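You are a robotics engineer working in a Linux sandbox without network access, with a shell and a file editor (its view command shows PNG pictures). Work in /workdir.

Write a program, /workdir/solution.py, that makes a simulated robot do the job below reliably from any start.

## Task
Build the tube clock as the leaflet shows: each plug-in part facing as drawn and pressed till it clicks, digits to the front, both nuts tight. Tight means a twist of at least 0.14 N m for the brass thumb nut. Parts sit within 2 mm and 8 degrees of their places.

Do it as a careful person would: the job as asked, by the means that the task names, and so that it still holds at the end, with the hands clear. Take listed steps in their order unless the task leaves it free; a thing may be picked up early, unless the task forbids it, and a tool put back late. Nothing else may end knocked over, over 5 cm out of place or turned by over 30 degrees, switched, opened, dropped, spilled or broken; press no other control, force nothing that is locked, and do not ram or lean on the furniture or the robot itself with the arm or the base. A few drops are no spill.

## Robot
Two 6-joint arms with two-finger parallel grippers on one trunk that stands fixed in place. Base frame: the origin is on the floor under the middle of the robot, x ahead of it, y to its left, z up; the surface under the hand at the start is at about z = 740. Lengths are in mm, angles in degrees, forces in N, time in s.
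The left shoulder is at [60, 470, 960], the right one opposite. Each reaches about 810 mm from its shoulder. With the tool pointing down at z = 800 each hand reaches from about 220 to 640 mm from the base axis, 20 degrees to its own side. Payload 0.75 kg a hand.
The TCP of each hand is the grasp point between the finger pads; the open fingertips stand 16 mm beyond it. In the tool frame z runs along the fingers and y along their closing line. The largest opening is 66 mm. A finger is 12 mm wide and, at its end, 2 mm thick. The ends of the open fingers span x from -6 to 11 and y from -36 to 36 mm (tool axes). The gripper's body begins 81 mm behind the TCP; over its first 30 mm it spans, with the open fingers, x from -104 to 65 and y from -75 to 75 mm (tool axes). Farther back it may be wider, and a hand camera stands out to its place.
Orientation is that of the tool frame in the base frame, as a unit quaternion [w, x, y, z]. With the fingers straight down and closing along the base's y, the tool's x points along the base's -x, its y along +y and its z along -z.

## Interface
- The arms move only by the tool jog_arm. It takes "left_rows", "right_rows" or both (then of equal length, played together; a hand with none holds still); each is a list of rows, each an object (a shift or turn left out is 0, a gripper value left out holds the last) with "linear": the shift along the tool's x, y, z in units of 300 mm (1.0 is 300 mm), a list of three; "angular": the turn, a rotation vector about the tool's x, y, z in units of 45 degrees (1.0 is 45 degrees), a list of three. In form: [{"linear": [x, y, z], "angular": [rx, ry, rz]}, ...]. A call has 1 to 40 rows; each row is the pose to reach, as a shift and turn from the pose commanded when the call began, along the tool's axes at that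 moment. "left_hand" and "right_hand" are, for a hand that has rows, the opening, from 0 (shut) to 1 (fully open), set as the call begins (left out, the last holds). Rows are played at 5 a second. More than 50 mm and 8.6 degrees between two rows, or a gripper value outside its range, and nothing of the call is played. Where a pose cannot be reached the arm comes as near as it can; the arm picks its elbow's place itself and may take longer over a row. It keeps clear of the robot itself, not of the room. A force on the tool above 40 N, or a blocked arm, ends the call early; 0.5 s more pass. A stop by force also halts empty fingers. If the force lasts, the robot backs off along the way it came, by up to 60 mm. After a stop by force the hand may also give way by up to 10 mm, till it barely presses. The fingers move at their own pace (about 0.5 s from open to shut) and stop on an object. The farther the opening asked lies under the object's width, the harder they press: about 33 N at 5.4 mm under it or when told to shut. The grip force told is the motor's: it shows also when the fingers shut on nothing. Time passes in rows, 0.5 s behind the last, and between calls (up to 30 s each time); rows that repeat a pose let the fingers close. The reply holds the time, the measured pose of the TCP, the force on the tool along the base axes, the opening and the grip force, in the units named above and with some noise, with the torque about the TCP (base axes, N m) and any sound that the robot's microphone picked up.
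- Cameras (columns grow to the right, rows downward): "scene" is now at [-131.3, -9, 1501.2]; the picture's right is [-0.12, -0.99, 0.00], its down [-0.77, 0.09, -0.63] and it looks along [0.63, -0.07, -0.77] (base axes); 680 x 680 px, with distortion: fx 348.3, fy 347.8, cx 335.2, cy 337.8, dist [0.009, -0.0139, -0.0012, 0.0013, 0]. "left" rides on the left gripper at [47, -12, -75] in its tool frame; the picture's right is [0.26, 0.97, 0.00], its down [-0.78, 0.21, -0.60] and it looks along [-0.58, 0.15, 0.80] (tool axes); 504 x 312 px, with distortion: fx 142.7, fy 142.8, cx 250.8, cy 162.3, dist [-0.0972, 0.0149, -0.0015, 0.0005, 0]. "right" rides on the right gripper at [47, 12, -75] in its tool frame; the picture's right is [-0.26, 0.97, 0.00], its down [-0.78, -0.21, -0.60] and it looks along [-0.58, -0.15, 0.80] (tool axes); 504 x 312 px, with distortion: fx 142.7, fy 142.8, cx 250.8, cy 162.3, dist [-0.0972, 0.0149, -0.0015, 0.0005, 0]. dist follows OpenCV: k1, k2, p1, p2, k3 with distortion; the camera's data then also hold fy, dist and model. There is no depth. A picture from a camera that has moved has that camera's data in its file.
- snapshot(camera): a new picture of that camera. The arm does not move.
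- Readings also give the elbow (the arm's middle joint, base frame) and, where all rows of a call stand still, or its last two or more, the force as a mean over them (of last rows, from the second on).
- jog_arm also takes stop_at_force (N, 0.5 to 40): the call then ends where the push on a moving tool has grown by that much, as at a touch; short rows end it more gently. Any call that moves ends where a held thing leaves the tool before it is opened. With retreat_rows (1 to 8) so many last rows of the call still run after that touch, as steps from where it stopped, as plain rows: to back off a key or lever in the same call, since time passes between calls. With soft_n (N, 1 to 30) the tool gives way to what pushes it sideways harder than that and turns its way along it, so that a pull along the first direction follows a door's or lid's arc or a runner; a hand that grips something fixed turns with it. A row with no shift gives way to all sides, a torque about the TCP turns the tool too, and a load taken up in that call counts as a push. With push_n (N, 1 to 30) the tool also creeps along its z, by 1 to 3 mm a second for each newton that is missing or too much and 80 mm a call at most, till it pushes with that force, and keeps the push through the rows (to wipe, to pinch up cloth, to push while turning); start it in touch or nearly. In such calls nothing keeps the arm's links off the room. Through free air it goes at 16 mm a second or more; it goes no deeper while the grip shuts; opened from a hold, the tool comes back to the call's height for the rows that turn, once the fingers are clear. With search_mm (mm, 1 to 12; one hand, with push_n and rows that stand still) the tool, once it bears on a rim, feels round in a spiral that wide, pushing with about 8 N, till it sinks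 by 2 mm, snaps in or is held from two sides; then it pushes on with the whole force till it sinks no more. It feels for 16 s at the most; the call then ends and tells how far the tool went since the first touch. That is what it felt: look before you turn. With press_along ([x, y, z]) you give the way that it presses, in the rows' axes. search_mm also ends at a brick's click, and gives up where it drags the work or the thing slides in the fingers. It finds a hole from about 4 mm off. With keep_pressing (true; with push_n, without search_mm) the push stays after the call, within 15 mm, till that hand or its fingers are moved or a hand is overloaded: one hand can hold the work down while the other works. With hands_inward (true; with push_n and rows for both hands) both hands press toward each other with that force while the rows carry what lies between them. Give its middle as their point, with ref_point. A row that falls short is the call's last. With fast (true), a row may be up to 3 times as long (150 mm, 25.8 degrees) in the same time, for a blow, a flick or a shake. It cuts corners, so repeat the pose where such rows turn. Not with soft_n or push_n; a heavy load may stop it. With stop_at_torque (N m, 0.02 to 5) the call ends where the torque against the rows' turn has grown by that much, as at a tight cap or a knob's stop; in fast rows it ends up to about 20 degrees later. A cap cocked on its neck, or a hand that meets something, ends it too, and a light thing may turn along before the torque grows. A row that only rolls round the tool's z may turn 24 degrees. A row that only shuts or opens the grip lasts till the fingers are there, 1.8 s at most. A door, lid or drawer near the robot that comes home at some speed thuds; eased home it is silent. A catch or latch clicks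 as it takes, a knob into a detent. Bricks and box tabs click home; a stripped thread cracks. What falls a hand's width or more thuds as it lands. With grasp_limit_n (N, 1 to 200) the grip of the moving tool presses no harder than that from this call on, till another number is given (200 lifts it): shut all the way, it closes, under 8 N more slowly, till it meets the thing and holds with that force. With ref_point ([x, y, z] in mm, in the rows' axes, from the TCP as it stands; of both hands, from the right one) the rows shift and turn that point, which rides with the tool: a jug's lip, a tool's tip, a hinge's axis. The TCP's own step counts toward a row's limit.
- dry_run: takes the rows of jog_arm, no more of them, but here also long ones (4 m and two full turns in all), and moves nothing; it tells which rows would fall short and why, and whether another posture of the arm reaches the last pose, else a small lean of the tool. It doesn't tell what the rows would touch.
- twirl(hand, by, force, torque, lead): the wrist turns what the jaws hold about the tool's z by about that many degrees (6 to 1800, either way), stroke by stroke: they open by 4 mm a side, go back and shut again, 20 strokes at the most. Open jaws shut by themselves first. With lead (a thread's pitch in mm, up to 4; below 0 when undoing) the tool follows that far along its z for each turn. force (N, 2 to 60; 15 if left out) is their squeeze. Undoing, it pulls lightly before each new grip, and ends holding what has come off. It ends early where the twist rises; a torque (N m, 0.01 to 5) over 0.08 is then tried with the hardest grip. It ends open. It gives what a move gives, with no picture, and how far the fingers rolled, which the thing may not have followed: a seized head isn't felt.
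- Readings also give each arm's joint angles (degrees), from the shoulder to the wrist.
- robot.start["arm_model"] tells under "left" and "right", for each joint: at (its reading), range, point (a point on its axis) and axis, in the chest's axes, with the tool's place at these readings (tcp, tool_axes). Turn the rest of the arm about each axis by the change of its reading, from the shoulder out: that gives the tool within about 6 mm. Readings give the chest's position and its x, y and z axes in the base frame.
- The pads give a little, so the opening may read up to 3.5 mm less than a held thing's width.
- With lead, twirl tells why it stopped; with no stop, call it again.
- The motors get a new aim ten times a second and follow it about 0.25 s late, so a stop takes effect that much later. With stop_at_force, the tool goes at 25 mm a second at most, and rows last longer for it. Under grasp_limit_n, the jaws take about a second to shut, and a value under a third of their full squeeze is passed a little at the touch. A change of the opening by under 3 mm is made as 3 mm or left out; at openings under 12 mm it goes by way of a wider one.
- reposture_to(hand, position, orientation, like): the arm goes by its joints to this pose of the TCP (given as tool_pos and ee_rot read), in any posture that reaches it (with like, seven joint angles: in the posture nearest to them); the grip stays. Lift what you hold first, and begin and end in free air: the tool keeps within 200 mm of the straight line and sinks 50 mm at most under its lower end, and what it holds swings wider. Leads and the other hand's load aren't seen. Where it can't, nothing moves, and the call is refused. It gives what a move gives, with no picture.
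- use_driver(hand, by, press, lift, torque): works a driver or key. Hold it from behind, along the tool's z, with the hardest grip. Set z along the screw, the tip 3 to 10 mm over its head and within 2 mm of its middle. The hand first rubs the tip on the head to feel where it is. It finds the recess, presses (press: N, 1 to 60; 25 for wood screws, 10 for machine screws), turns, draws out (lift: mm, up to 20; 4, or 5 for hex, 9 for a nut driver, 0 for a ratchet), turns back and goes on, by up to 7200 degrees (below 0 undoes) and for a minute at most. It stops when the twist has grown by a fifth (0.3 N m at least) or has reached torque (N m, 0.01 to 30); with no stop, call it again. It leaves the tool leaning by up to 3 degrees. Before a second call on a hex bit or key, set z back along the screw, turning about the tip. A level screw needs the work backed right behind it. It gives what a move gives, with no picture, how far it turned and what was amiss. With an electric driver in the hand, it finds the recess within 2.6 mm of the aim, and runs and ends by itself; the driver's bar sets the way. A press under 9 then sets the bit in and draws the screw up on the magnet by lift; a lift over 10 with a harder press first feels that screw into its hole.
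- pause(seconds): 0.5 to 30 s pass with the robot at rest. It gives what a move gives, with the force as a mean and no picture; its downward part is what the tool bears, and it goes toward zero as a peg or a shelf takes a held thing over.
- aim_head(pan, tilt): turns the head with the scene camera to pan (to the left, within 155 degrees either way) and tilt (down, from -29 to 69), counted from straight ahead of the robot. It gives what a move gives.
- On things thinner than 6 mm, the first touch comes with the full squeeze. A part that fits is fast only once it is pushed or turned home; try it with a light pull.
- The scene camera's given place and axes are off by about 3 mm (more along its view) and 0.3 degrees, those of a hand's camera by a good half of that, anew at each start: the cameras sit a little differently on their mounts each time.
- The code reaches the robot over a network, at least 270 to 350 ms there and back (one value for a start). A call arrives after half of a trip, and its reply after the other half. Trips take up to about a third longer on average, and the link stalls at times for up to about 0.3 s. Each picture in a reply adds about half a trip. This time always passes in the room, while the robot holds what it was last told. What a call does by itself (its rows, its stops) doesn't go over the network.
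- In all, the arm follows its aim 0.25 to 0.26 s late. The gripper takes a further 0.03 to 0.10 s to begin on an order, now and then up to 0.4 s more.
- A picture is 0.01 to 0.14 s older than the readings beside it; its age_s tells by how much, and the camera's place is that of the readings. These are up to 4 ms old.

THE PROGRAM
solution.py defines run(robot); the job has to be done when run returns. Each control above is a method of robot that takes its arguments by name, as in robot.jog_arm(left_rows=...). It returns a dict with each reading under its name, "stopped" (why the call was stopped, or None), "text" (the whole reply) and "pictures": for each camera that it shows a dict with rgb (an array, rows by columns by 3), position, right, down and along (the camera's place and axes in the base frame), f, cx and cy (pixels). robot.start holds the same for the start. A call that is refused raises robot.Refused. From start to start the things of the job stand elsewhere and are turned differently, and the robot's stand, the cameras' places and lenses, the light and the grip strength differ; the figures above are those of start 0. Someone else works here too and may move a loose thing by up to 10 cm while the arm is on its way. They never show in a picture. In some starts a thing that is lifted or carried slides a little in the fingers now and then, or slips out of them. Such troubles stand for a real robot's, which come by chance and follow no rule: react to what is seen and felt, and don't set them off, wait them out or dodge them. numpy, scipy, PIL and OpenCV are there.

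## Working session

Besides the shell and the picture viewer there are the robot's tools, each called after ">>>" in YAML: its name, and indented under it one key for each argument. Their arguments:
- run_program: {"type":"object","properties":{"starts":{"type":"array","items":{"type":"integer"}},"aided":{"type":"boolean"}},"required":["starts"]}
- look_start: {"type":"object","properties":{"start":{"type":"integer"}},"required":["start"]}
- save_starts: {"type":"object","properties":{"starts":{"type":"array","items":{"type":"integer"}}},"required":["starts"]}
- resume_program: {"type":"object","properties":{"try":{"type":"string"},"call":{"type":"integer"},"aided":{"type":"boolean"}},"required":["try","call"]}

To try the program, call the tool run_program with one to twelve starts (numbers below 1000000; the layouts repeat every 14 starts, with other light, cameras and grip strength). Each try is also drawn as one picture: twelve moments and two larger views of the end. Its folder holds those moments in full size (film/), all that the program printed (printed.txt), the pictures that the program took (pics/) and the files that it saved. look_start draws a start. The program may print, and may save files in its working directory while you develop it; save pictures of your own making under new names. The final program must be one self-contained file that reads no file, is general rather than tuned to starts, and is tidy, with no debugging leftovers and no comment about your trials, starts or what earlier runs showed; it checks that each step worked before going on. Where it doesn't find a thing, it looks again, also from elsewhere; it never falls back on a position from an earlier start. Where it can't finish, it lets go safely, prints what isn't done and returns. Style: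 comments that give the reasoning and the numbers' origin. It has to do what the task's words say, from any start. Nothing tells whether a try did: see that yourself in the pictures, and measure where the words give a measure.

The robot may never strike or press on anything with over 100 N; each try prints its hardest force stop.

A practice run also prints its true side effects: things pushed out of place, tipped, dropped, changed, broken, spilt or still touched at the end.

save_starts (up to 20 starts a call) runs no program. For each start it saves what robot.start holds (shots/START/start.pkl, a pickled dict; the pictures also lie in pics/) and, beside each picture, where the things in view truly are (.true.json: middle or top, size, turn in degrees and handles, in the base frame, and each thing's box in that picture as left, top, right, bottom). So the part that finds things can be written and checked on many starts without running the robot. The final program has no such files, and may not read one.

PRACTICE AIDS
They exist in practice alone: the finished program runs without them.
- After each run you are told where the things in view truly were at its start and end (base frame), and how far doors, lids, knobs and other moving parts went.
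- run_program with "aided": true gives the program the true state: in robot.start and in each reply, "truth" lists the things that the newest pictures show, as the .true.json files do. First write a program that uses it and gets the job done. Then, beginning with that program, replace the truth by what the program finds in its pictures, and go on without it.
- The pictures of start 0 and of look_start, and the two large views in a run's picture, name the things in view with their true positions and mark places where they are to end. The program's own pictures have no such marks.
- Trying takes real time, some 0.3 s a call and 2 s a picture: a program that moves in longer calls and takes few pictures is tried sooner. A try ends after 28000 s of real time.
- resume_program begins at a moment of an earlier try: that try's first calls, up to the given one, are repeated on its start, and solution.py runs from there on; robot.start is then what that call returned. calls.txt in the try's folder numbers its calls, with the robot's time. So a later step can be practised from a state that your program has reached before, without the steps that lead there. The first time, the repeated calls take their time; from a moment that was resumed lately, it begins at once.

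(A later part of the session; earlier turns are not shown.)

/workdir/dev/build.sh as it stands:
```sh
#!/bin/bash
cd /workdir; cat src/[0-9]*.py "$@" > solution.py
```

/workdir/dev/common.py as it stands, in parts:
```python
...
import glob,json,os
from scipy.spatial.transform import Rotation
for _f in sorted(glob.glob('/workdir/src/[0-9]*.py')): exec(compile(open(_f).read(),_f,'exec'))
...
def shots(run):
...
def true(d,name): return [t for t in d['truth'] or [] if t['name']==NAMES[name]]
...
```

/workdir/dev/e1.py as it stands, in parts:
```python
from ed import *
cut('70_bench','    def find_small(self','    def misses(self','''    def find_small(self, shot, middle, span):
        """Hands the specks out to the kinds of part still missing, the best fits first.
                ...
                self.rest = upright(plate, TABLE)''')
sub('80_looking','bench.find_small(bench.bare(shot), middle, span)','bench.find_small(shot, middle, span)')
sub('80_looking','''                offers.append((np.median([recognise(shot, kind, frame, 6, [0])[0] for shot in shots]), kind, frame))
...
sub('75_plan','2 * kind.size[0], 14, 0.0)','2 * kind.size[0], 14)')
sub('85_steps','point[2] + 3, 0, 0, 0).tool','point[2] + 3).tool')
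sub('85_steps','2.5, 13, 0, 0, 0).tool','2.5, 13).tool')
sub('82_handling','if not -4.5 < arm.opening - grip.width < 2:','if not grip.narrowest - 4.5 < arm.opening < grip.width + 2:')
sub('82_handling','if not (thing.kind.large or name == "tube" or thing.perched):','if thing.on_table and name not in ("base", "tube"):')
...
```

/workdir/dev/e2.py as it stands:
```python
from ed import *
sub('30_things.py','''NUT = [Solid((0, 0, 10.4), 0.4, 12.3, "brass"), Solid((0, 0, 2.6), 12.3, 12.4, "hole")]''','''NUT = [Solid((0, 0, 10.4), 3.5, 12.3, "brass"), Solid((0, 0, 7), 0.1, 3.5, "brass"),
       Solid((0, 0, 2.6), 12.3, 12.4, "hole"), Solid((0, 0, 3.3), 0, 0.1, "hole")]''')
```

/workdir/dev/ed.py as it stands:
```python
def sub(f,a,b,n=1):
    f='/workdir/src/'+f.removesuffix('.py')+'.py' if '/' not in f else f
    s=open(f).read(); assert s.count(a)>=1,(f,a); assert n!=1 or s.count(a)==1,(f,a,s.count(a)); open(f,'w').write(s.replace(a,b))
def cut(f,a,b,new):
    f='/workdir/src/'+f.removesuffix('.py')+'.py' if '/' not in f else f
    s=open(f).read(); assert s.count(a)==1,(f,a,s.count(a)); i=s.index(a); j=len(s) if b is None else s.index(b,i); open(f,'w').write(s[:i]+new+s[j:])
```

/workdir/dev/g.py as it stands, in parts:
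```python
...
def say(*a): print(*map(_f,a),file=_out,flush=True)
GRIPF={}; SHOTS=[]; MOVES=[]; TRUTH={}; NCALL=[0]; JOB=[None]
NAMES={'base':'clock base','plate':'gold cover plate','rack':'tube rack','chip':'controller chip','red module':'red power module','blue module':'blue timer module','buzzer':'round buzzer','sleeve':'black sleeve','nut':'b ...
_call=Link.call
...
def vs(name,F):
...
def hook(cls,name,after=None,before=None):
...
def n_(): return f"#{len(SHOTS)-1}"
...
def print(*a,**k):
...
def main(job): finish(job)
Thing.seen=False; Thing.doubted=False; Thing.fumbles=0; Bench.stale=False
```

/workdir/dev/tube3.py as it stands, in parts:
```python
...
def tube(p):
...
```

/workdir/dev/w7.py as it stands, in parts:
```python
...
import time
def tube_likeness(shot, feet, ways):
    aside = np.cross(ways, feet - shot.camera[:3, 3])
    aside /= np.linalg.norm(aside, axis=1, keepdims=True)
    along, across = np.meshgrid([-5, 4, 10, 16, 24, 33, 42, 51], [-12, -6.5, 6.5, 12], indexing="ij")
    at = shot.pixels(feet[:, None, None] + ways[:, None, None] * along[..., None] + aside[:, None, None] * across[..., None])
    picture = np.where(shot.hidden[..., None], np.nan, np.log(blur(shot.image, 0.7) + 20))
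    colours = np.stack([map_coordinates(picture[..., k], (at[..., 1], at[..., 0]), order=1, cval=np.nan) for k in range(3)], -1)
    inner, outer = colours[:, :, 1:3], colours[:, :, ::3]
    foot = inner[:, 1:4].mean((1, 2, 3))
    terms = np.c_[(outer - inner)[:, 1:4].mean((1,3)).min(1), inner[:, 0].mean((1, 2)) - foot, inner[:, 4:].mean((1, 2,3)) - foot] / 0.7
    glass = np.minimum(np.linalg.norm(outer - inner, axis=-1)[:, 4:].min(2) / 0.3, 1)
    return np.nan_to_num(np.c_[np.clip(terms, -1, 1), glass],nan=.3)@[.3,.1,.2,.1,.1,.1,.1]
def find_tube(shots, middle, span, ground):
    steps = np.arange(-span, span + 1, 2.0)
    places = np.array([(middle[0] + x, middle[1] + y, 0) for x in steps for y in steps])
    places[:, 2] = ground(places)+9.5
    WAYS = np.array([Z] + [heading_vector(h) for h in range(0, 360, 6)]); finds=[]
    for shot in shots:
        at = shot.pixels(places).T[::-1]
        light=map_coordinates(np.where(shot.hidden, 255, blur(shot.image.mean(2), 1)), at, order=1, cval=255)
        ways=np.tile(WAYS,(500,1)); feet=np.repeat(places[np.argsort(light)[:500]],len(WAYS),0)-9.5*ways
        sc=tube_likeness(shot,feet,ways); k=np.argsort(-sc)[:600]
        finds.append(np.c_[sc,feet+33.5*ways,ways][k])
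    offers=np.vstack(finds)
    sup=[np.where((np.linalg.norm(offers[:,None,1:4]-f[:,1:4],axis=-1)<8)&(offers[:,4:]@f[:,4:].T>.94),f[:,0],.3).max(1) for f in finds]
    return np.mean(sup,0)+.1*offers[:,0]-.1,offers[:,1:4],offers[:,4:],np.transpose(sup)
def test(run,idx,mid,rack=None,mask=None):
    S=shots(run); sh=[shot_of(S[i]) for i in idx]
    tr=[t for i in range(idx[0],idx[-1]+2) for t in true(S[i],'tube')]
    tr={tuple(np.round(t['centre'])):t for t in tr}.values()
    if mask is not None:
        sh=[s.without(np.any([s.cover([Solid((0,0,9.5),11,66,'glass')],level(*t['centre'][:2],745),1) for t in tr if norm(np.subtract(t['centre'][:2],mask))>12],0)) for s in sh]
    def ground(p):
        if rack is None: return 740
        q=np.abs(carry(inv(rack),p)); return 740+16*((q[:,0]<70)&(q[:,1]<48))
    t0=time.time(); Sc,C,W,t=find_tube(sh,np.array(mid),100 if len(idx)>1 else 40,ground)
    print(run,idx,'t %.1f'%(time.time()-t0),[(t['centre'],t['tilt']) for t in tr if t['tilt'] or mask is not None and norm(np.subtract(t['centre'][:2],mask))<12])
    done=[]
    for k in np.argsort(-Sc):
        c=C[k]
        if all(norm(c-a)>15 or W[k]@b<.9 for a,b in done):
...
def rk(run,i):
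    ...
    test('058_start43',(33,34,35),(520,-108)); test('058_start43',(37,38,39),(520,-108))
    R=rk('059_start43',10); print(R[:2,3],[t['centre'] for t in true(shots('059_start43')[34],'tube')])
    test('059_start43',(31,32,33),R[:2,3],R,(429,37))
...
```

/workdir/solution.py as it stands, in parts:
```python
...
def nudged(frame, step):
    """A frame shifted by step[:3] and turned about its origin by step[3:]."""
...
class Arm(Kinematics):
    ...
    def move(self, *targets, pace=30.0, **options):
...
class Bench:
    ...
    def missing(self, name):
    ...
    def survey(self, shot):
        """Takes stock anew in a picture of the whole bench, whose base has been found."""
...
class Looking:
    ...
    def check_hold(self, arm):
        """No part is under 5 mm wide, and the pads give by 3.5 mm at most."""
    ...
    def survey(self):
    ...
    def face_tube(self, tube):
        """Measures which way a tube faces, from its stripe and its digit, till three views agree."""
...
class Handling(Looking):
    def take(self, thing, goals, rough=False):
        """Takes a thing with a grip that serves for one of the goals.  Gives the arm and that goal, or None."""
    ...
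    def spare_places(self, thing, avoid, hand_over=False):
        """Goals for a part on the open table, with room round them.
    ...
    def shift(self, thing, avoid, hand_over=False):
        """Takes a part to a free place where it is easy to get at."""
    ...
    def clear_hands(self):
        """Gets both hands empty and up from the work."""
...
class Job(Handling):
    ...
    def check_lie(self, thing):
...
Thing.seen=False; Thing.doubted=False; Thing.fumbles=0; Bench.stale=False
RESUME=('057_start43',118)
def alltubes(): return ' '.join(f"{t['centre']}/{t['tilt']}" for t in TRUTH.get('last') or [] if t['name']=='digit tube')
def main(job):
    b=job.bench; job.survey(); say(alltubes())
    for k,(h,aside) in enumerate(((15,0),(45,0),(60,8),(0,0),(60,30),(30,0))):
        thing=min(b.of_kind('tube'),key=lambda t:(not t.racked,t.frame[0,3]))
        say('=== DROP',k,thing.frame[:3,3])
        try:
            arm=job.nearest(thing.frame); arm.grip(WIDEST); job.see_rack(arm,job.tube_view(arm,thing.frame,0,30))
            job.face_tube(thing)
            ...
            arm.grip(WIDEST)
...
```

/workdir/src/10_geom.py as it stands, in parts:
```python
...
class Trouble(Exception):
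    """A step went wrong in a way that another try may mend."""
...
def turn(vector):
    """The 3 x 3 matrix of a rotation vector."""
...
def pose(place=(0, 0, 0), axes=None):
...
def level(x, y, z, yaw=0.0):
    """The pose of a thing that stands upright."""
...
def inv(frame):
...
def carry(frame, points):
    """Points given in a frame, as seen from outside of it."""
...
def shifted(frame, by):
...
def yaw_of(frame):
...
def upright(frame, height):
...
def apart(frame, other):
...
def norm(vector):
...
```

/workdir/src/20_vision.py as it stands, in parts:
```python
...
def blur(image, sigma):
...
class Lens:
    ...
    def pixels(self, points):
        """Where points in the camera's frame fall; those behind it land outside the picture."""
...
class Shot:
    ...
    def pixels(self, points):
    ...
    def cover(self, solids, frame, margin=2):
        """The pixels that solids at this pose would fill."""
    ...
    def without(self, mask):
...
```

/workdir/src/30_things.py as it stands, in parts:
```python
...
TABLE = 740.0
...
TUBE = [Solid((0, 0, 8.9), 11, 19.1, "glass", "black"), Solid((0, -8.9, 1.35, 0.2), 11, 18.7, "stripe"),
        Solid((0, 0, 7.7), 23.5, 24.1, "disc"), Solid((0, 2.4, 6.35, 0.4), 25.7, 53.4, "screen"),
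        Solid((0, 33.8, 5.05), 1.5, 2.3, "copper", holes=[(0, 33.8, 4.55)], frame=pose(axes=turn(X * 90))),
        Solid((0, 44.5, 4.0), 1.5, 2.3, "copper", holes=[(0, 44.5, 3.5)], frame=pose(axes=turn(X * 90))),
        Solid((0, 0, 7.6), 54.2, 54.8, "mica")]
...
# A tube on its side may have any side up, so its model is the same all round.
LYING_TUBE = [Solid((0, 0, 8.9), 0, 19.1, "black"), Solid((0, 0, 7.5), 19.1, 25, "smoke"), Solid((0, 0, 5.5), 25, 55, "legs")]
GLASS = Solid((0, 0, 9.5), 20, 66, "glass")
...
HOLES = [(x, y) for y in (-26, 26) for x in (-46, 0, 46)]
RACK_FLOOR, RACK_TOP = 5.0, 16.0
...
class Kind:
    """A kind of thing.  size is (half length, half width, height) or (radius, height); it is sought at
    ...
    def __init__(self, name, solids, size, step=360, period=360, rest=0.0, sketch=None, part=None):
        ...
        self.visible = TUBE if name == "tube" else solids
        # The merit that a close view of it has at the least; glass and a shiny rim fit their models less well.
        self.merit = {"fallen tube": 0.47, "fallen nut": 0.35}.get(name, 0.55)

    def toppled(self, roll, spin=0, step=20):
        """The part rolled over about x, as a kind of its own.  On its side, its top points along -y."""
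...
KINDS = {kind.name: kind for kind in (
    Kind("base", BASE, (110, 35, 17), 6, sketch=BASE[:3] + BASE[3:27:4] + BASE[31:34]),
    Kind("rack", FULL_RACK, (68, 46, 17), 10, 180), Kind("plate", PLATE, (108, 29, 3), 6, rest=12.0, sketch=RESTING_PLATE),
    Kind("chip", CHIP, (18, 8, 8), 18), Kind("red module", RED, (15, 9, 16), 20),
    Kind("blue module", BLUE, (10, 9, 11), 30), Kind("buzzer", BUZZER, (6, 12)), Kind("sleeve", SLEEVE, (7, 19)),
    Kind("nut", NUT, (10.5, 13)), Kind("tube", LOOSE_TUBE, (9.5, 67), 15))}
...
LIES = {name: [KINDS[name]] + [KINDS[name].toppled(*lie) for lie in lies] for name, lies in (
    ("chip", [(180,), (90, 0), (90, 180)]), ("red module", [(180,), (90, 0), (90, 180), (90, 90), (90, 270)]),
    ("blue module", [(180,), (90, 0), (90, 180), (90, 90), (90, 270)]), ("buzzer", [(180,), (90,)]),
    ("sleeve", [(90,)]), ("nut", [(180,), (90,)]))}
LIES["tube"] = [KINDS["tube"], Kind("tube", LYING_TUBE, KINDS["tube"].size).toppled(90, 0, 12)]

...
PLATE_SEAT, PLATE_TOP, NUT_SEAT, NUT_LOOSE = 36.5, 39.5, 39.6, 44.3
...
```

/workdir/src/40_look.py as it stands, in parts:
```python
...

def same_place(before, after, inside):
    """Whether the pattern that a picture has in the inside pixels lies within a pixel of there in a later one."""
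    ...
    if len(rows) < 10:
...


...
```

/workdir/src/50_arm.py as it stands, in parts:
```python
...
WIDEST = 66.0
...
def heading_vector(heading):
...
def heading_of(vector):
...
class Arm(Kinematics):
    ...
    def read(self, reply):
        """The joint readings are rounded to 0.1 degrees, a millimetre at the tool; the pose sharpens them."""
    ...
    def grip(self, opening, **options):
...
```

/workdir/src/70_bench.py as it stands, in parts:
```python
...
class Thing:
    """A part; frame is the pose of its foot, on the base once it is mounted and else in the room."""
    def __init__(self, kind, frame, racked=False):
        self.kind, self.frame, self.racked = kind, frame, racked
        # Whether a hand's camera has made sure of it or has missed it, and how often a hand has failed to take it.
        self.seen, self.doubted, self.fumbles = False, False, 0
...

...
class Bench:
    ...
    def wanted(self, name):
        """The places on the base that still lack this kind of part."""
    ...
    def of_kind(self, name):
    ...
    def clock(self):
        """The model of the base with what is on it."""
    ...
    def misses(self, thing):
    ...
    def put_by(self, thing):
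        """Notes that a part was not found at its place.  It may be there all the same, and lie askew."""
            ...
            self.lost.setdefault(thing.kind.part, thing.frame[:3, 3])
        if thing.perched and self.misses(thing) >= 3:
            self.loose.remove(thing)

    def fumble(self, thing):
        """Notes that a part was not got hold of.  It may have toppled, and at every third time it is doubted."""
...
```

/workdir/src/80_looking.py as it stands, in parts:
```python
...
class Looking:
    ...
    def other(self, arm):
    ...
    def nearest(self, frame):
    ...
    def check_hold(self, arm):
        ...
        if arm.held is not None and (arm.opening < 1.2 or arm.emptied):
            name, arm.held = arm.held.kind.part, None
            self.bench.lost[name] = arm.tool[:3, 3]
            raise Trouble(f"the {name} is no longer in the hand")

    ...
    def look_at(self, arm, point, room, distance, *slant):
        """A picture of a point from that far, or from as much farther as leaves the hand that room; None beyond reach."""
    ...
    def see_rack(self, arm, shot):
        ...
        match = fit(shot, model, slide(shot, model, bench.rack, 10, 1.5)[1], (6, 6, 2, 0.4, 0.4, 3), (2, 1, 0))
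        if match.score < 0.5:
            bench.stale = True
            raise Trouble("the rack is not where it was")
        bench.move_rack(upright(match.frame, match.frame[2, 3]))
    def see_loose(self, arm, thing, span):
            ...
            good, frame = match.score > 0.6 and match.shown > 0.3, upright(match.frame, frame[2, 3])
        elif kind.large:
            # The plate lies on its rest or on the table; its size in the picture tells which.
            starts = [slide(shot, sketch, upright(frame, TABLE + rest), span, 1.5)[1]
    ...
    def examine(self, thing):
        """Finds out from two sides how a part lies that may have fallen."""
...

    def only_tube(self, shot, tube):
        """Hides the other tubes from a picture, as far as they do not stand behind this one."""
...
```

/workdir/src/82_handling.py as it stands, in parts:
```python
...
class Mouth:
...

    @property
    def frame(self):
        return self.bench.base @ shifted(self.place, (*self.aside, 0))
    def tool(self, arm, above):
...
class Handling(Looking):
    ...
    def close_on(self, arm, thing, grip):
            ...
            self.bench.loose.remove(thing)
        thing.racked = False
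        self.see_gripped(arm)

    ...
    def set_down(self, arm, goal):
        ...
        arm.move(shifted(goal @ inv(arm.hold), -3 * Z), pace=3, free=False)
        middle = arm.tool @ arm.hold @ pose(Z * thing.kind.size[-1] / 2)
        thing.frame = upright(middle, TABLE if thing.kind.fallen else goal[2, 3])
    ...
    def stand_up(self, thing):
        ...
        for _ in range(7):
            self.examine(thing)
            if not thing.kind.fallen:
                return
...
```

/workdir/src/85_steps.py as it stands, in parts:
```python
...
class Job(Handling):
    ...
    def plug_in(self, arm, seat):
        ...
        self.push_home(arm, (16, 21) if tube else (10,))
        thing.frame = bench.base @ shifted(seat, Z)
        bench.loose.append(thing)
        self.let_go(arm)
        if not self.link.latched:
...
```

```bash
cd /workdir/dev; export OMP_NUM_THREADS=1; python - <<'E'
s=open('w7.py').read()
s=s[:s.index("    R=rk('059")]+'''    R=level(448,100,740,102.5)
    test('059_start43',(31,32,33),R[:2,3],R,(429,37))
    for t in true(shots('059_start43')[12],'tube'): test('059_start43',(9,10,11),R[:2,3],R,t['centre'][:2])
    test('059_start43',(9,10,11),R[:2,3],R,(0,0))
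    R=level(576.3,273,740,127.5); test('057_start44',(181,183,185),(528,290),R); test('057_start44',(186,200,202),(528,290),R)
'''
open('w7.py','w').write(s)
E
timeout 500 python w7.py | cut -c1-150
```

```text
058_start43 (33, 34, 35) t 2.0 [([502.0, -118.0, 750.0], 90)]
   0.75 [ 504.07 -117.76  749.5 ] -156 [0.57 0.87 0.83]
   0.61 [ 500.13 -115.49  749.5 ] 174 [0.49 0.68 0.83]
   0.53 [540.   -17.22 749.5 ] 60 [0.77 0.3  0.65]
058_start43 (37, 38, 39) t 1.7 [([502.0, -118.0, 750.0], 90)]
   0.91 [ 504.07 -115.76  749.5 ] -156 [0.95 0.91 0.87]
   0.78 [ 509.89 -125.42  749.5 ] -126 [0.77 0.9  0.78]
   0.74 [ 518.  -110.   773.5] up [0.84 0.78 0.64]
059_start43 (31, 32, 33) t 1.8 [([429.0, 37.0, 790.0], 0)]
   0.60 [430.51  20.13 765.5 ] -84 [0.56 0.73 0.64]
   0.54 [433.76  43.93 749.5 ] 66 [0.52 0.58 0.63]
   0.54 [420.24  18.07 765.5 ] -114 [0.55 0.56 0.64]
059_start43 (9, 10, 11) t 1.7 [([413.0, 138.0, 778.0], 0)]
   0.68 [412.  138.  789.5] up [0.61 0.8  0.75]
   0.55 [419.76 157.93 765.5 ] 66 [0.46 0.81 0.43]
   0.52 [396.16 123.94 765.5 ] -138 [0.4  0.67 0.59]
059_start43 (9, 10, 11) t 1.7 [([423.0, 93.0, 778.0], 0)]
   0.58 [420.   96.  789.5] up [0.44 0.79 0.64]
   0.47 [405.94  78.16 765.5 ] -132 [0.3  0.64 0.57]
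   0.45 [415.01  72.52 765.5 ] -102 [0.3  0.63 0.57]
059_start43 (9, 10, 11) t 2.1 [([432.0, 48.0, 778.0], 0)]
   0.54 [430.   54.  789.5] up [0.5  0.76 0.52]
   0.53 [422.58  29.17 765.5 ] -108 [0.41 0.7  0.59]
   0.45 [430.99  32.52 765.5 ] -78 [0.41 0.57 0.52]
059_start43 (9, 10, 11) t 2.0 [([463.0, 149.0, 778.0], 0)]
   0.63 [458.  152.  789.5] up [0.85 0.67 0.52]
   0.55 [475.84 164.06 765.5 ] 42 [0.71 0.73 0.3 ]
   0.47 [458.16 147.94 765.5 ] -138 [0.45 0.66 0.45]
059_start43 (9, 10, 11) t 1.7 [([473.0, 104.0, 778.0], 0)]
   0.63 [466.  108.  789.5] up [0.76 0.57 0.64]
   0.48 [488.  108.  765.5] 0 [0.64 0.57 0.4 ]
   0.47 [476.   88.  765.5] -90 [0.47 0.58 0.49]
059_start43 (9, 10, 11) t 1.7 [([483.0, 59.0, 778.0], 0)]
   0.48 [476.   66.  789.5] up [0.71 0.51 0.3 ]
   0.46 [497.84  47.94 765.5 ] -42 [0.72 0.43 0.36]
   0.41 [493.48  59.01 765.5 ] -12 [0.59 0.51 0.3 ]
059_start43 (9, 10, 11) t 1.5 []
   0.37 [390.  112.  773.5] up [0.43 0.53 0.3 ]
   0.36 [398.51  79.87 749.5 ] 84 [0.37 0.55 0.3 ]
   0.34 [392.58 111.17 765.5 ] -108 [0.44 0.46 0.3 ]
057_start44 (181, 183, 185) t 1.5 [([538.0, 287.0, 766.0], 89)]
   0.90 [538.78 286.   765.5 ] -30 [0.91 0.92 0.89]
   0.84 [536.  294.  765.5] 0 [0.84 0.87 0.89]
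   0.75 [523.84 289.94 765.5 ] -42 [0.79 0.86 0.7 ]
057_start44 (186, 200, 202) t 1.5 [([538.0, 287.0, 766.0], 89), ([624.0, 249.0, 779.0], 1), ([272.0, -77.0, 833.0], 1), ([271.0, -79.0, 823.0], 1)]
   0.88 [533.93 290.24 765.5 ] -24 [0.87 0.92 0.89]
   0.79 [512.  302.  789.5] up [0.82 0.71 0.88]
   0.73 [530.11 282.58 765.5 ] -54 [0.78 0.77 0.78]
```

```bash
cd /workdir/dev; export OMP_NUM_THREADS=1; python - <<'E'
s=open('w7.py').read()
s=s.replace("    along, across =","    feet = feet + 6 * np.cross(ways, aside)\n    along, across =")
s=s.replace("[-5, 4, 10, 16, 24, 33, 42, 51]","[-8, 3, 7, 15, 24, 32, 40, 48]")
open('w7.py','w').write(s)
E
timeout 500 python w7.py | cut -c1-150
```

```text
058_start43 (33, 34, 35) t 1.5 [([502.0, -118.0, 750.0], 90)]
   0.75 [ 498.07 -119.76  749.5 ] -156 [0.51 0.95 0.8 ]
   0.61 [ 498.13 -115.49  749.5 ] 174 [0.5  0.67 0.8 ]
   0.48 [537.76 -18.07 749.5 ] 66 [0.69 0.3  0.6 ]
058_start43 (37, 38, 39) t 1.1 [([502.0, -118.0, 750.0], 90)]
   0.91 [ 501.22 -122.    749.5 ] -150 [0.94 0.95 0.84]
   0.79 [ 500.  -108.   749.5] 180 [0.86 0.78 0.84]
   0.75 [ 524.  -108.   773.5] up [0.83 0.79 0.67]
059_start43 (31, 32, 33) t 1.1 [([429.0, 37.0, 790.0], 0)]
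   0.59 [435.42  21.17 765.5 ] -72 [0.48 0.72 0.65]
   0.55 [448.78  36.   765.5 ] -30 [0.49 0.71 0.55]
   0.54 [425.01  24.52 765.5 ] -102 [0.53 0.58 0.64]
059_start43 (9, 10, 11) t 1.1 [([413.0, 138.0, 778.0], 0)]
   0.69 [412.  140.  789.5] up [0.53 0.86 0.72]
   0.53 [394.16 121.94 765.5 ] -138 [0.44 0.66 0.61]
   0.50 [404.11 137.42 749.5 ] 54 [0.63 0.68 0.3 ]
059_start43 (9, 10, 11) t 1.1 [([423.0, 93.0, 778.0], 0)]
   0.61 [422.   96.  789.5] up [0.42 0.82 0.63]
   0.47 [405.89  74.58 765.5 ] -126 [0.3  0.62 0.62]
   0.44 [410.    76.78 765.5 ] 120 [0.58 0.46 0.47]
059_start43 (9, 10, 11) t 1.1 [([432.0, 48.0, 778.0], 0)]
   0.62 [430.   50.  789.5] up [0.54 0.82 0.55]
   0.51 [418.58  25.17 765.5 ] -108 [0.46 0.64 0.55]
   0.45 [432.51  32.13 765.5 ] -84 [0.39 0.58 0.54]
059_start43 (9, 10, 11) t 1.2 [([463.0, 149.0, 778.0], 0)]
   0.67 [464.  152.  789.5] up [0.89 0.78 0.36]
   0.55 [473.84 162.06 765.5 ] 42 [0.73 0.72 0.3 ]
   0.46 [481.48 156.99 765.5 ] 12 [0.73 0.47 0.3 ]
059_start43 (9, 10, 11) t 1.1 [([473.0, 104.0, 778.0], 0)]
   0.63 [474.  106.  789.5] up [0.76 0.6  0.6 ]
   0.48 [470.    85.22 765.5 ] -120 [0.56 0.59 0.42]
   0.48 [492.78 118.   765.5 ] 30 [0.52 0.63 0.4 ]
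059_start43 (9, 10, 11) t 1.2 [([483.0, 59.0, 778.0], 0)]
   0.49 [480.   64.  789.5] up [0.7  0.58 0.3 ]
   0.46 [495.42  51.89 765.5 ] -36 [0.74 0.43 0.3 ]
   0.39 [390.  118.  773.5] up [0.47 0.55 0.3 ]
059_start43 (9, 10, 11) t 1.2 []
   0.39 [390.  118.  773.5] up [0.47 0.55 0.3 ]
   0.37 [398.51  81.87 749.5 ] 84 [0.38 0.56 0.3 ]
   0.36 [390.24 112.07 765.5 ] -114 [0.47 0.47 0.3 ]
057_start44 (181, 183, 185) t 1.1 [([538.0, 287.0, 766.0], 89)]
   0.88 [534.78 288.   765.5 ] -30 [0.87 0.9  0.89]
   0.83 [534.  296.  765.5] 0 [0.86 0.83 0.87]
   0.78 [525.76 276.07 765.5 ] -66 [0.7  0.87 0.81]
057_start44 (186, 200, 202) t 1.1 [([538.0, 287.0, 766.0], 89), ([624.0, 249.0, 779.0], 1), ([272.0, -77.0, 833.0], 1), ([271.0, -79.0, 823.0], 1)]
   0.90 [533.93 290.24 765.5 ] -24 [0.91 0.91 0.91]
   0.79 [516.  300.  789.5] up [0.89 0.62 0.89]
   0.75 [532.11 280.58 765.5 ] -54 [0.78 0.77 0.79]
```

```bash
cd /workdir/dev; export OMP_NUM_THREADS=1; cp -r ../src ../src_old_060; python - <<'E'
from ed import *
sub('40_look','def same_place(before','''def tube_likeness(shot, feet, ways):
    """How much a picture shows of tubes that begin at feet and point along ways, from 0 to 1.

    Glass fits no model from all sides.  But a tube's foot is half as bright as all that is round it, and its glass
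    differs by a third from what lies to both sides.  Each is sampled 3 mm within and 3 mm beyond its outline.
    """
    aside = np.cross(ways, feet - shot.camera[:3, 3])
    aside /= np.linalg.norm(aside, axis=1, keepdims=True)
    along, across = np.meshgrid([-8, 3, 8, 15, 24, 32, 40, 48], [-12, -6.5, 6.5, 12], indexing="ij")
    near_side = feet + 6 * np.cross(ways, aside)
    at = shot.pixels(near_side + np.multiply.outer(along, ways) + np.multiply.outer(across, aside))
    picture = np.where(shot.hidden[..., None], np.nan, np.log(blur(shot.image, 0.7) + 20))
    colours = np.stack([map_coordinates(layer, at.T[::-1], order=1, cval=np.nan).T for layer in picture.T.swapaxes(1, 2)])
    inside, step = colours[:, :, 1:3].mean((0, 2)), colours[:, :, ::3] - colours[:, :, 1:3]
    foot = inside[1:4].mean(0)
    darker = np.array([step[:, 1:4].mean((0, 1)).min(0), inside[0] - foot, inside[4:].mean(0) - foot]) / np.log(2)
    glass = np.linalg.norm(step[:, 4:], axis=0).min(1) / 0.3
    return (0.3, 0.1, 0.2, 0.1, 0.1, 0.1, 0.1) @ np.nan_to_num(np.clip(np.vstack([darker, glass]), -1, 1), nan=0.3)


def find_tube(shots, places, ways):
    """The tube on which the pictures agree best, with its foot on one of the places: its score, middle and direction."""
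    finds = []
    for shot in shots:
        light = np.where(shot.hidden, 255, blur(shot.image.mean(2), 1))
        darkest = np.argsort(map_coordinates(light, shot.pixels(places + 9.5 * Z).T[::-1], order=1, cval=255))[:500]
        axes = np.tile(ways, (len(darkest), 1))
        feet = np.repeat(places[darkest], len(ways), 0) + 9.5 * (Z - axes)
        scores = tube_likeness(shot, feet, axes)
        finds.append(np.c_[scores, feet + 33.5 * axes, axes][np.argsort(-scores)[:600]])
    # Two views of one tube are within 8 mm and 20 degrees of each other.
    offers = np.vstack(finds)
    alike = (cdist(offers[:, 1:4], offers[:, 1:4]) < 8) & (offers[:, 4:] @ offers[:, 4:].T > 0.94)
    backing = np.where(alike, offers[:, 0], 0.3).reshape(len(offers), len(shots), -1).max(2).mean(1)
    near = offers[alike[np.argmax(backing + 0.1 * offers[:, 0])]]
    mean = np.average(near, 0, np.maximum(near[:, 0] - near[:, 0].max() + 0.12, 0))
    return backing.max(), mean[1:4], mean[4:]


def same_place(before''')
sub('10_geom','from scipy.spatial.transform','from scipy.spatial.distance import cdist\nfrom scipy.spatial.transform')
sub('70_bench','''        self.kind, self.frame, self.racked = kind, frame, racked
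''','''        # A tube may be racked, and any part perched: loose at its seat on the base.
        self.kind, self.frame, self.racked, self.perched = kind, frame, racked, False
''')
cut('70_bench','''    @property
    def perched''','''    @property
    def on_table''','')
cut('70_bench','''        if thing.perched and self.misses''','''    def fumble''','''        if (thing.perched or thing.racked) and self.misses(thing) >= 2:
            self.lost.setdefault(thing.kind.part, thing.frame[:3, 3])
            self.loose.remove(thing)

    def perch(self, thing, seat):
        """Notes that a part lies loose at its seat: a nut where its thread begins, all else a little above home."""
        thing.frame = self.base @ pose((*seat[:2, 3], NUT_LOOSE if thing.kind.name == "nut" else seat[2, 3] + 1), seat)
        thing.perched, thing.racked = True, False
        self.loose.append(thing)

    def lose(self, thing, frame):
        """Notes that a part has left a hand at that pose.  Over its seat, it has likely dropped into that."""
        name = thing.kind.part
        self.lost[name] = frame[:3, 3]
        if name == "base" or thing in self.mounted:
            return
        for seat in self.wanted(name):
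            if apart(self.base @ seat, frame) < 4:
                return self.perch(thing, seat)
        if name == "tube":
            # The head cannot tell a tube on the rack, so the search begins under the hand.
            self.loose.append(Thing(KINDS[name], upright(frame, TABLE)))
            self.loose[-1].seen = True

    def floor(self, middle, span):
        """Points 2 mm apart on the table or the rack's top, within span of middle."""
        steps = np.arange(-span, span + 1, 2.0)
        points = np.array([(middle[0] + x, middle[1] + y, TABLE) for x in steps for y in steps])
        if self.rack is not None:
            points[:, 2] += RACK_TOP * (np.abs(carry(inv(self.rack), points))[:, :2] < KINDS["rack"].size[:2]).all(1)
        return points

''')
sub('80_looking','''            name, arm.held = arm.held.kind.part, None
            self.bench.lost[name] = arm.tool[:3, 3]
            raise Trouble(f"the {name} is no longer in the hand")''','''            thing, arm.held = arm.held, None
            self.bench.lose(thing, arm.tool @ arm.hold)
            raise Trouble(f"the {thing.kind.part} is no longer in the hand")''')
sub('80_looking','''        if match.score < 0.5:
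            bench.stale = True
            raise Trouble("the rack''','''        # A tube that has fallen back on it spoils the score, so a fit that stays where the rack was needs less.
        if match.score < (0.35 if apart(match.frame, bench.rack) < 4 else 0.5):
            bench.stale = True
            raise Trouble("the rack''')
sub('80_looking','''        elif kind.large:
            # The plate lies''','''        elif kind.part == "tube":
            score, middle, way = find_tube([self.without_others(shot, thing)], self.bench.floor(frame[:3, 3], 32 + span),
                                           [turn(Z * yaw) @ -frame[:3, 1] for yaw in range(-42, 43, 6)])
            good, frame = score > 0.6, level(*middle - 9.5 * Z, heading_of(way) + 90)
        elif kind.large:
            # The plate lies''')
sub('80_looking','''    def only_tube(self''','''    def examine_tube(self, tube):
        """Finds a tube that may have fallen, from three sides and then from three more round the find.

        It rolls some 70 mm.  The views lean well over, as a standing tube hides its foot from above.
        """
        bench, middle = self.bench, tube.frame[:3, 3]
        arm = self.nearest(tube.frame)
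        arm.grip(WIDEST)
        for span, distance, sides in ((120, 190, (0, 65, -65)), (45, 150, (-40, 20, 80))):
            shots = [self.look_at(arm, middle, 15, distance, side, 28, side) for side in sides]
            shots = [self.without_others(shot, tube) for shot in shots if shot is not None]
            ways = [Z] + [heading_vector(heading) for heading in range(0, 360, 6)]
            score, middle, way = find_tube(shots, bench.floor(middle, span), ways) if shots else (0, middle, Z)
            # Clutter gets up to 0.4 in this search, and tubes 0.5 to 0.9.
            if score < 0.48:
                bench.put_by(tube)
                raise Trouble("no tube lies there")
        tube.seen, tube.doubted = True, False
        if way[2] < 0.5:
            tube.kind, tube.frame = LYING_TUBE, level(*middle - 9.5 * Z, heading_of(way) + 90)
            return
        tube.kind, tube.frame = KINDS["tube"], pose(middle - 33.5 * Z)
        for hole in [] if bench.rack is None else [bench.rack @ level(x, y, RACK_FLOOR) for x, y in HOLES]:
            if apart(hole, tube.frame) < 6:
                tube.frame, tube.racked = hole, True

    def without_others(self, shot, tube):
        """A picture without the clock and all tubes but this one."""
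        bench = self.bench
        shot = shot.without(shot.cover(bench.clock(), bench.base, 1))
        frames = [thing.frame for thing in bench.of_kind("tube") if thing is not tube]
        for frame in frames + [bench.base @ thing.frame for thing in bench.mounted if thing.kind.name == "tube"]:
            shot = shot.without(shot.cover([TUBE[0], GLASS], frame, 1))
        return shot

    def only_tube(self''')
sub('82_handling','''            self.examine(thing)
            if not thing.kind.fallen:''','''            (self.examine_tube if thing.kind.part == "tube" else self.examine)(thing)
            if not thing.kind.fallen:''')
sub('82_handling','''        thing.racked = False
        self.see_gripped''','''        self.see_gripped''')
sub('82_handling','''        middle = arm.tool @ arm.hold @''','''        if goal is not thing.frame:
            thing.racked = thing.perched = False
        middle = arm.tool @ arm.hold @''')
sub('85_steps','''        thing.frame = bench.base @ shifted(seat, Z)
        bench.loose.append(thing)
''','''        bench.perch(thing, seat)
''')
sub('30_things','''LIES["tube"] = [KINDS["tube"], Kind("tube", LYING_TUBE, KINDS["tube"].size).toppled(90, 0, 12)]''','''LYING_TUBE = Kind("tube", ANY_TUBE, KINDS["tube"].size).toppled(90)
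LIES["tube"] = [KINDS["tube"], LYING_TUBE]''')
sub('30_things','LYING_TUBE = [Solid','ANY_TUBE = [Solid')
sub('30_things','''        # The merit that a close view of it has at the least; glass and a shiny rim fit their models less well.
        self.merit = {"fallen tube": 0.47, "fallen nut": 0.35}.get(name, 0.55)''','''        # The merit that a close view of it has at the least; a nut's shiny rim fits its model less well.
        self.merit = 0.35 if name == "fallen nut" else 0.55''')
s=open('g.py').read()
s=s.replace("Thing.seen=False;","hook(Looking,'examine_tube',lambda r,c,j,t: say('  examined tube',n_(),t.kind.name,t.frame[:3,3],yaw_of(t.frame),t.racked,vs(t.kind.name,t.frame)))\n_ft=find_tube\ndef find_tube(*a):\n    r=_ft(*a); say('   find_tube',n_(),len(a[0]),r[0],r[1],r[2]); return r\nThing.perched=False; Thing.seen=False;")
open('g.py','w').write(s)
E
cat > w8.py <<'E'
from common import *
from w7 import test
import w7
def ft(sh,mid,span,ground):
    steps = np.arange(-span, span + 1, 2.0)
    P = np.array([(mid[0] + x, mid[1] + y, 0.) for x in steps for y in steps]); P[:,2]=ground(P)
    s,m,w=find_tube(sh,P,[Z]+[heading_vector(h) for h in range(0,360,6)])
    return np.array([s]),m[None],w[None],np.array([[0]])
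w7.find_tube=ft
test('058_start43',(33,34,35),(520,-108)); test('058_start43',(37,38,39),(520,-108))
for i in (33,37,38,39,40,45): test('058_start43',(i,),(520,-108))
R=level(448,100,740,102.5)
test('059_start43',(9,10,11),R[:2,3],R,(432,48))
R=level(576.3,273,740,127.5); test('057_start44',(181,183,185),(528,290),R); test('057_start44',(186,200,202),(528,290),R)
E
timeout 300 python w8.py | cut -c1-130
```

```text
058_start43 (33, 34, 35) t 1.0 [([502.0, -118.0, 750.0], 90)]
   0.76 [ 499.1  -119.58  749.5 ] -156 [0]
058_start43 (37, 38, 39) t 1.1 [([502.0, -118.0, 750.0], 90)]
   0.91 [ 500.87 -119.78  749.5 ] -153 [0]
058_start43 (33,) t 0.4 [([502.0, -118.0, 750.0], 90)]
   0.66 [ 496.79 -118.55  749.5 ] -156 [0]
058_start43 (37,) t 0.3 [([502.0, -118.0, 750.0], 90)]
   0.95 [ 499.71 -117.55  749.5 ] -157 [0]
058_start43 (38,) t 0.4 [([502.0, -118.0, 750.0], 90)]
   0.95 [ 501.74 -121.69  749.5 ] -149 [0]
058_start43 (39,) t 0.3 [([502.0, -118.0, 750.0], 90)]
   0.84 [ 499.18 -115.64  749.5 ] -162 [0]
058_start43 (40,) t 0.3 [([502.0, -118.0, 750.0], 90)]
   0.93 [ 499.25 -117.44  749.5 ] -158 [0]
058_start43 (45,) t 0.3 [([502.0, -118.0, 750.0], 90)]
   0.93 [ 499.84 -117.6   749.5 ] -157 [0]
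059_start43 (9, 10, 11) t 1.2 [([432.0, 48.0, 778.0], 0)]
   0.64 [430.72  50.   789.5 ] up [0]
057_start44 (181, 183, 185) t 0.9 [([538.0, 287.0, 766.0], 89)]
   0.89 [535.13 288.65 765.5 ] -24 [0]
057_start44 (186, 200, 202) t 1.1 [([538.0, 287.0, 766.0], 89), ([624.0, 249.0, 779.0], 1), ([272.0, -77.0, 833.0], 1), ([271.0, -
   0.90 [532.19 290.22 765.5 ] -28 [0]
```

```bash
cd /workdir/dev; export OMP_NUM_THREADS=1; python - <<'E'
from ed import *
sub('40_look','[-8, 3, 8, 15, 24, 32, 40, 48]','[-5, 4, 9, 15, 24, 32, 40, 48]')
E
cat > x.py <<'E'
RESUME=('057_start43',118)
def alltubes(): return ' '.join(f"{t['centre']}/{t['tilt']}".replace('.0','') for t in TRUTH.get('last') or [] if t['name']=='digit tube' and (t['tilt'] or abs(t['centre'][2]-778)>1))
def main(job):
    b=job.bench; job.survey()
    for k,(h,aside,tilt) in enumerate(((40,(-20,90),25),(15,(0,0),0),(60,(-5,-7),0),(90,(-30,100),0))):
        thing=min(b.of_kind('tube'),key=lambda t:(not t.racked,t.frame[0,3]))
        say('=== DROP',k,thing.frame[:3,3])
        try:
            job.face_tube(thing)
            arm,goal=job.take(thing,job.spare_places(thing,b.base),rough=True)
            arm.move(shifted(arm.tool,(0,0,h))); arm.move(nudged(arm.tool,(*aside,0,tilt,0,0)))
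            arm.grip(24); arm.emptied=True; job.check_hold(arm)
        except Trouble as t: print('Trouble',t)
        for n in range(4):
            try:
                job.clear_hands(); job.survey(); say(alltubes())
                if not b.missing('tube') and all(t.racked for t in b.of_kind('tube') if t not in DONE): break
                thing=min((t for t in b.of_kind('tube') if t not in DONE),key=lambda t:(t.racked,b.misses(t),t.frame[0,3]))
                job.check_lie(thing); job.face_tube(thing); say('RECOVERED',alltubes())
                if not thing.racked:
                    if not thing.on_table: job.shift(thing,b.base); say('SHIFTED',alltubes())
                    DONE.append(thing)
                break
            except Trouble as t: print('Trouble',t)
DONE=[]
E
./build.sh dev/g.py dev/x.py; python -c "import ast;ast.parse(open('/workdir/solution.py').read())"
```

```text
(no output)
```

>>> resume_program:
  try: "057_start43"
  call: 118
  aided: true

```text
start 43: the program ran to its end; ended at 1679 s after 462 calls; force stops 0; side effects: none; picture: runs/060_start43/film.png
truly, at the start (base frame, mm): clock base middle [426.0, -153.0, 764.0], turned 174.0 degrees; gold cover plate middle [624.0, 43.0, 753.0], turned -94.0 degrees; black sleeve middle [566.0, -166.0, 749.0], turned 168.0 degrees; black sleeve middle [315.0, -241.0, 749.0], turned -10.0 degrees; controller chip middle [606.0, -303.0, 744.0], turned 158.0 degrees; red power module middle [535.0, -29.0, 748.0], turned 82.0 degrees; blue timer module middle [738.0, -293.0, 746.0], turned 67.0 degrees; round buzzer middle [463.0, -72.0, 746.0], turned -28.0 degrees; brass thumb nut middle [582.0, -234.0, 746.0], turned 48.0 degrees; brass thumb nut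 middle [655.0, -287.0, 746.0], turned 168.0 degrees; digit tube middle [412.0, 138.0, 778.0], turned -70.0 degrees; digit tube middle [422.0, 93.0, 778.0], turned -92.0 degrees; digit tube middle [432.0, 48.0, 778.0], turned -53.0 degrees; digit tube middle [463.0, 149.0, 778.0], turned -83.0 degrees; digit tube middle [473.0, 104.0, 778.0], turned -66.0 degrees; digit tube middle [483.0, 59.0, 778.0], turned -106.0 degrees
truly, at the end (base frame, mm): clock base middle [301.0, -18.0, 764.0], turned -90.0 degrees; gold cover plate middle [624.0, 43.0, 753.0], turned -94.0 degrees; black sleeve middle [566.0, -166.0, 749.0], turned 168.0 degrees; black sleeve middle [315.0, -241.0, 749.0], turned -10.0 degrees; controller chip middle [606.0, -303.0, 744.0], turned 158.0 degrees; red power module middle [535.0, -29.0, 748.0], turned 82.0 degrees; blue timer module middle [738.0, -293.0, 746.0], turned 67.0 degrees; round buzzer middle [463.0, -72.0, 746.0], turned -28.0 degrees; brass thumb nut middle [582.0, -234.0, 746.0], turned 48.0 degrees; brass thumb nut middle [655.0, -287.0, 746.0], turned 168.0 degrees; digit tube middle [455.0, 321.0, 749.0], turned -42.0 degrees; digit tube middle [424.0, 77.0, 778.0], turned -91.0 degrees; digit tube middle [432.0, 45.0, 779.0], turned -52.0 degrees; digit tube middle [463.0, 151.0, 778.0], turned -82.0 degrees; digit tube middle [472.0, 105.0, 778.0], turned -66.0 degrees; digit tube middle [482.0, 60.0, 778.0], turned -106.0 degrees
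Trouble the tube is no longer in the hand
Trouble the fallen tube is not where it was
Trouble the fallen tube is not where it was
Trouble the fallen tube is not where it was
Trouble the fallen tube is not where it was
Trouble the tube is no longer in the hand
Trouble no tube lies there
Trouble no tube lies there
Trouble the fallen tube is out of reach
Trouble the fallen tube is out of reach
Trouble no clear view of a tube
Trouble the fallen tube is out of reach
Trouble the fallen tube is not where it was
Trouble the fallen tube is not where it was
Trouble the fallen tube is not where it was
Trouble no clear view of a tube
Trouble no steady view of the fallen tube
Trouble the fallen tube is not where it was
Trouble the fallen tube is not where it was
Trouble the fallen tube is not where it was
```

```bash
cd /workdir; cut -c1-210 runs/060_start43/out.txt | grep -v "^>\", line\|^== recover\|^survey" | head -90
```

```text
=== DROP 0 [412.7 139.3 745.0]
  face #4 4 views 0.91 err [-1.7 1.8 0.5] -0.1
  plan tube [411.3 139.8] -70.05 left lean -0 roll -0 w 19.0 to [390.0 200.0] leeway 31.96 39.88
   loose #5 tube 0.81 moved [-0.6 0.7 -0.0] err [-2.4 2.5 0.5] -0.1
   loose #6 tube 0.81 moved [0.5 -0.4 -0.0] err [-1.9 2.1 0.5] -0.1
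   gripped #7 0.77 moved [0.6 0.1 0.0 -0.0] tip 45.1 err [-1.3 2.5 0.4] -0.1 tilt 1
  took tube open 17.5 grip 32.8 call 146
>> Trouble the tube is no longer in the hand call 149 cpu 9
[455, 321, 749]/89
   find_tube #11 3 0.74 [448.6 312.8 749.5] [0.8 0.5 0.0]
   find_tube #14 3 0.8 [452.7 315.1 749.5] [0.9 0.5 0.0]
  examined tube #14 fallen tube [452.7 315.1 740.0] 118.4 False err [-2.3 -5.9] tilt 89 z [737.0, 761.0]
  plan fallen tube [452.7 315.1] 118.4 left lean 45 roll -0 w 19.0 to [394.8 258.2] leeway 13.54 27.24
   find_tube #15 1 0.64 [454.2 322.7 749.5] [0.7 0.7 0.0]
   loose #15 fallen tube  moved [1.5 7.6 19.6] err [-0.8 1.7] tilt 89 z [737.0, 761.0]
  plan fallen tube [454.2 322.7] 138.0 left lean 45 roll -0 w 19.0 to [394.8 258.2] leeway 18.71 27.24
   find_tube #16 1 0.48 [453.5 318.7 749.5] [0.7 0.7 0.0]
>> Trouble the fallen tube is not where it was call 175 cpu 24
 line 2419, in check_lie  line 2329, in stand_up  line 2129, in take  line 2149, in approach  line 1901, in see_loose
[455, 321, 749]/89
   find_tube #20 3 0.71 [451.5 313.3 749.5] [0.9 0.4 0.0]
   find_tube #23 3 0.78 [452.4 314.4 749.5] [0.9 0.4 0.0]
  examined tube #23 fallen tube [452.4 314.4 740.0] 116.89 False err [-2.6 -6.6] tilt 89 z [737.0, 761.0]
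  plan fallen tube [452.4 314.4] 116.89 left lean 45 roll -0 w 19.0 to [394.8 258.2] leeway 13.18 27.24
   find_tube #24 1 0.65 [454.1 324.7 749.5] [0.6 0.8 0.0]
   loose #24 fallen tube  moved [1.7 10.3 25.1] err [-0.9 3.7] tilt 89 z [737.0, 761.0]
  plan fallen tube [454.1 324.7] 142.0 left lean 45 roll -0 w 19.0 to [394.8 258.2] leeway 19.85 27.24
   find_tube #25 1 0.5 [448.6 319.9 749.5] [0.6 0.8 0.0]
>> Trouble the fallen tube is not where it was call 201 cpu 39
 line 2419, in check_lie  line 2329, in stand_up  line 2129, in take  line 2149, in approach  line 1901, in see_loose
[455, 321, 749]/89
   find_tube #29 3 0.73 [450.6 314.6 749.5] [0.9 0.5 0.0]
   find_tube #32 3 0.79 [451.2 316.0 749.5] [0.9 0.5 0.0]
  examined tube #32 fallen tube [451.2 316.0 740.0] 118.59 False err [-3.8 -5.0] tilt 89 z [737.0, 761.0]
  plan fallen tube [451.2 316.0] 118.59 left lean 45 roll -0 w 19.0 to [394.8 258.2] leeway 13.87 27.24
   find_tube #33 1 0.71 [456.9 324.2 749.5] [0.7 0.7 0.0]
   loose #33 fallen tube  moved [5.7 8.2 18.4] err [1.9 3.2] tilt 89 z [737.0, 761.0]
  plan fallen tube [456.9 324.2] 136.99 left lean 45 roll -0 w 19.0 to [394.8 258.2] leeway 18.06 27.24
   find_tube #34 1 0.48 [449.9 321.3 749.5] [0.6 0.8 0.0]
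>> Trouble the fallen tube is not where it was call 228 cpu 53
 line 2419, in check_lie  line 2329, in stand_up  line 2129, in take  line 2149, in approach  line 1901, in see_loose
[455, 321, 749]/89
   find_tube #38 3 0.72 [451.5 313.2 749.5] [0.9 0.4 0.0]
   find_tube #41 3 0.79 [452.9 315.0 749.5] [0.9 0.5 0.0]
  examined tube #41 fallen tube [452.9 315.0 740.0] 119.19 False err [-2.1 -6.0] tilt 89 z [737.0, 761.0]
  plan fallen tube [452.9 315.0] 119.19 left lean 45 roll -0 w 19.0 to [394.8 258.2] leeway 13.71 27.24
   find_tube #42 1 0.62 [455.7 321.9 749.5] [0.7 0.7 0.0]
   loose #42 fallen tube  moved [2.8 6.8 16.5] err [0.7 0.9] tilt 89 z [737.0, 761.0]
  plan fallen tube [455.7 321.9] 135.66 left lean 45 roll -0 w 19.0 to [394.8 258.2] leeway 17.83 27.24
   find_tube #43 1 0.5 [452.1 318.4 749.5] [0.7 0.7 0.0]
>> Trouble the fallen tube is not where it was call 255 cpu 66
=== DROP 1 [421.9 95.4 745.0]
  face #46 3 views 0.92 err [-1.5 2.3 0.7] 1.5
  plan tube [420.5 96.3] -90.54 left lean -0 roll -0 w 19.0 to [340.0 175.0] leeway 25.38 40.65
   loose #47 tube 0.84 moved [-0.0 -0.5 -0.0] err [-1.5 1.8 0.7] 1.5
   loose #48 tube 0.83 moved [-0.1 0.8 -0.0] err [-1.6 2.6 0.7] 1.5
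   gripped #49 0.79 moved [0.4 0.1 0.0 -0.0] tip 44.94 err [-0.9 2.8 0.7] 1.5
  took tube open 17.2 grip 32.4 call 277
>> Trouble the tube is no longer in the hand call 280 cpu 71
[455, 321, 749]/89 [424, 77, 778]/43 [432, 45, 779]/9
   find_tube #53 3 0.39 [167.3 89.4 749.5] [0.4 0.9 0.0]
>> Trouble no tube lies there call 292 cpu 76
 line 2845, in run  line 2873, in main  line 2419, in check_lie  line 2325, in stand_up  line 1943, in examine_tube
[455, 321, 749]/89 [424, 77, 778]/43 [432, 45, 779]/9
   find_tube #57 3 0.39 [167.0 71.5 749.5] [0.4 0.9 0.0]
>> Trouble no tube lies there call 304 cpu 81
 line 2845, in run  line 2873, in main  line 2419, in check_lie  line 2325, in stand_up  line 1943, in examine_tube
[455, 321, 749]/89 [424, 77, 778]/43 [432, 45, 779]/9
   find_tube #61 3 0.66 [435.0 82.8 765.5] [0.9 -0.5 0.0]
   find_tube #64 3 0.66 [409.2 74.0 765.5] [-0.3 -0.9 0.0]
  examined tube #64 fallen tube [409.2 74.0 756.0] -18.42 False err [-14.8 -3.0] tilt 43 z [746.0, 810.0]
  plan fallen tube [409.2 74.0] -18.42 none
  plan fallen tube [409.2 74.0] -18.42 none
>> Trouble the fallen tube is out of reach call 324 cpu 93
 line 2845, in run  line 2873, in main  line 2419, in check_lie  line 2332, in stand_up  line 2316, in shift
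[455, 321, 749]/89 [424, 77, 778]/43 [432, 45, 779]/9
   find_tube #68 3 0.66 [402.8 76.0 765.5] [-0.6 -0.8 0.0]
   find_tube #71 3 0.66 [399.6 74.4 765.5] [-0.6 -0.8 0.0]
  examined tube #71 fallen tube [399.6 74.4 756.0] -38.45 False err [-24.4 -2.6] tilt 43 z [746.0, 810.0]
  plan fallen tube [399.6 74.4] -38.45 none
  plan fallen tube [399.6 74.4] -38.45 none
>> Trouble the fallen tube is out of reach call 342 cpu 105
=== DROP 2 [432.0 50.7 745.0]
   rack #73 0.55 1.0  z 0.49
   rack #75 0.58 0.95  z 0.55
   rack #76 0.62 0.95  z 0.8
>> Trouble no clear view of a tube call 358 cpu 108
[455, 321, 749]/89 [424, 77, 778]/43 [432, 45, 779]/9
   find_tube #80 3 0.68 [404.6 75.5 765.5] [-0.5 -0.9 0.0]
   find_tube #83 3 0.67 [399.8 75.1 765.5] [-0.6 -0.8 0.0]
```

```bash
cd /workdir/dev; export OMP_NUM_THREADS=1; python show.py 060_start43 3 1.3 12 13 14 15 16 62
```

```text
(no output)
```

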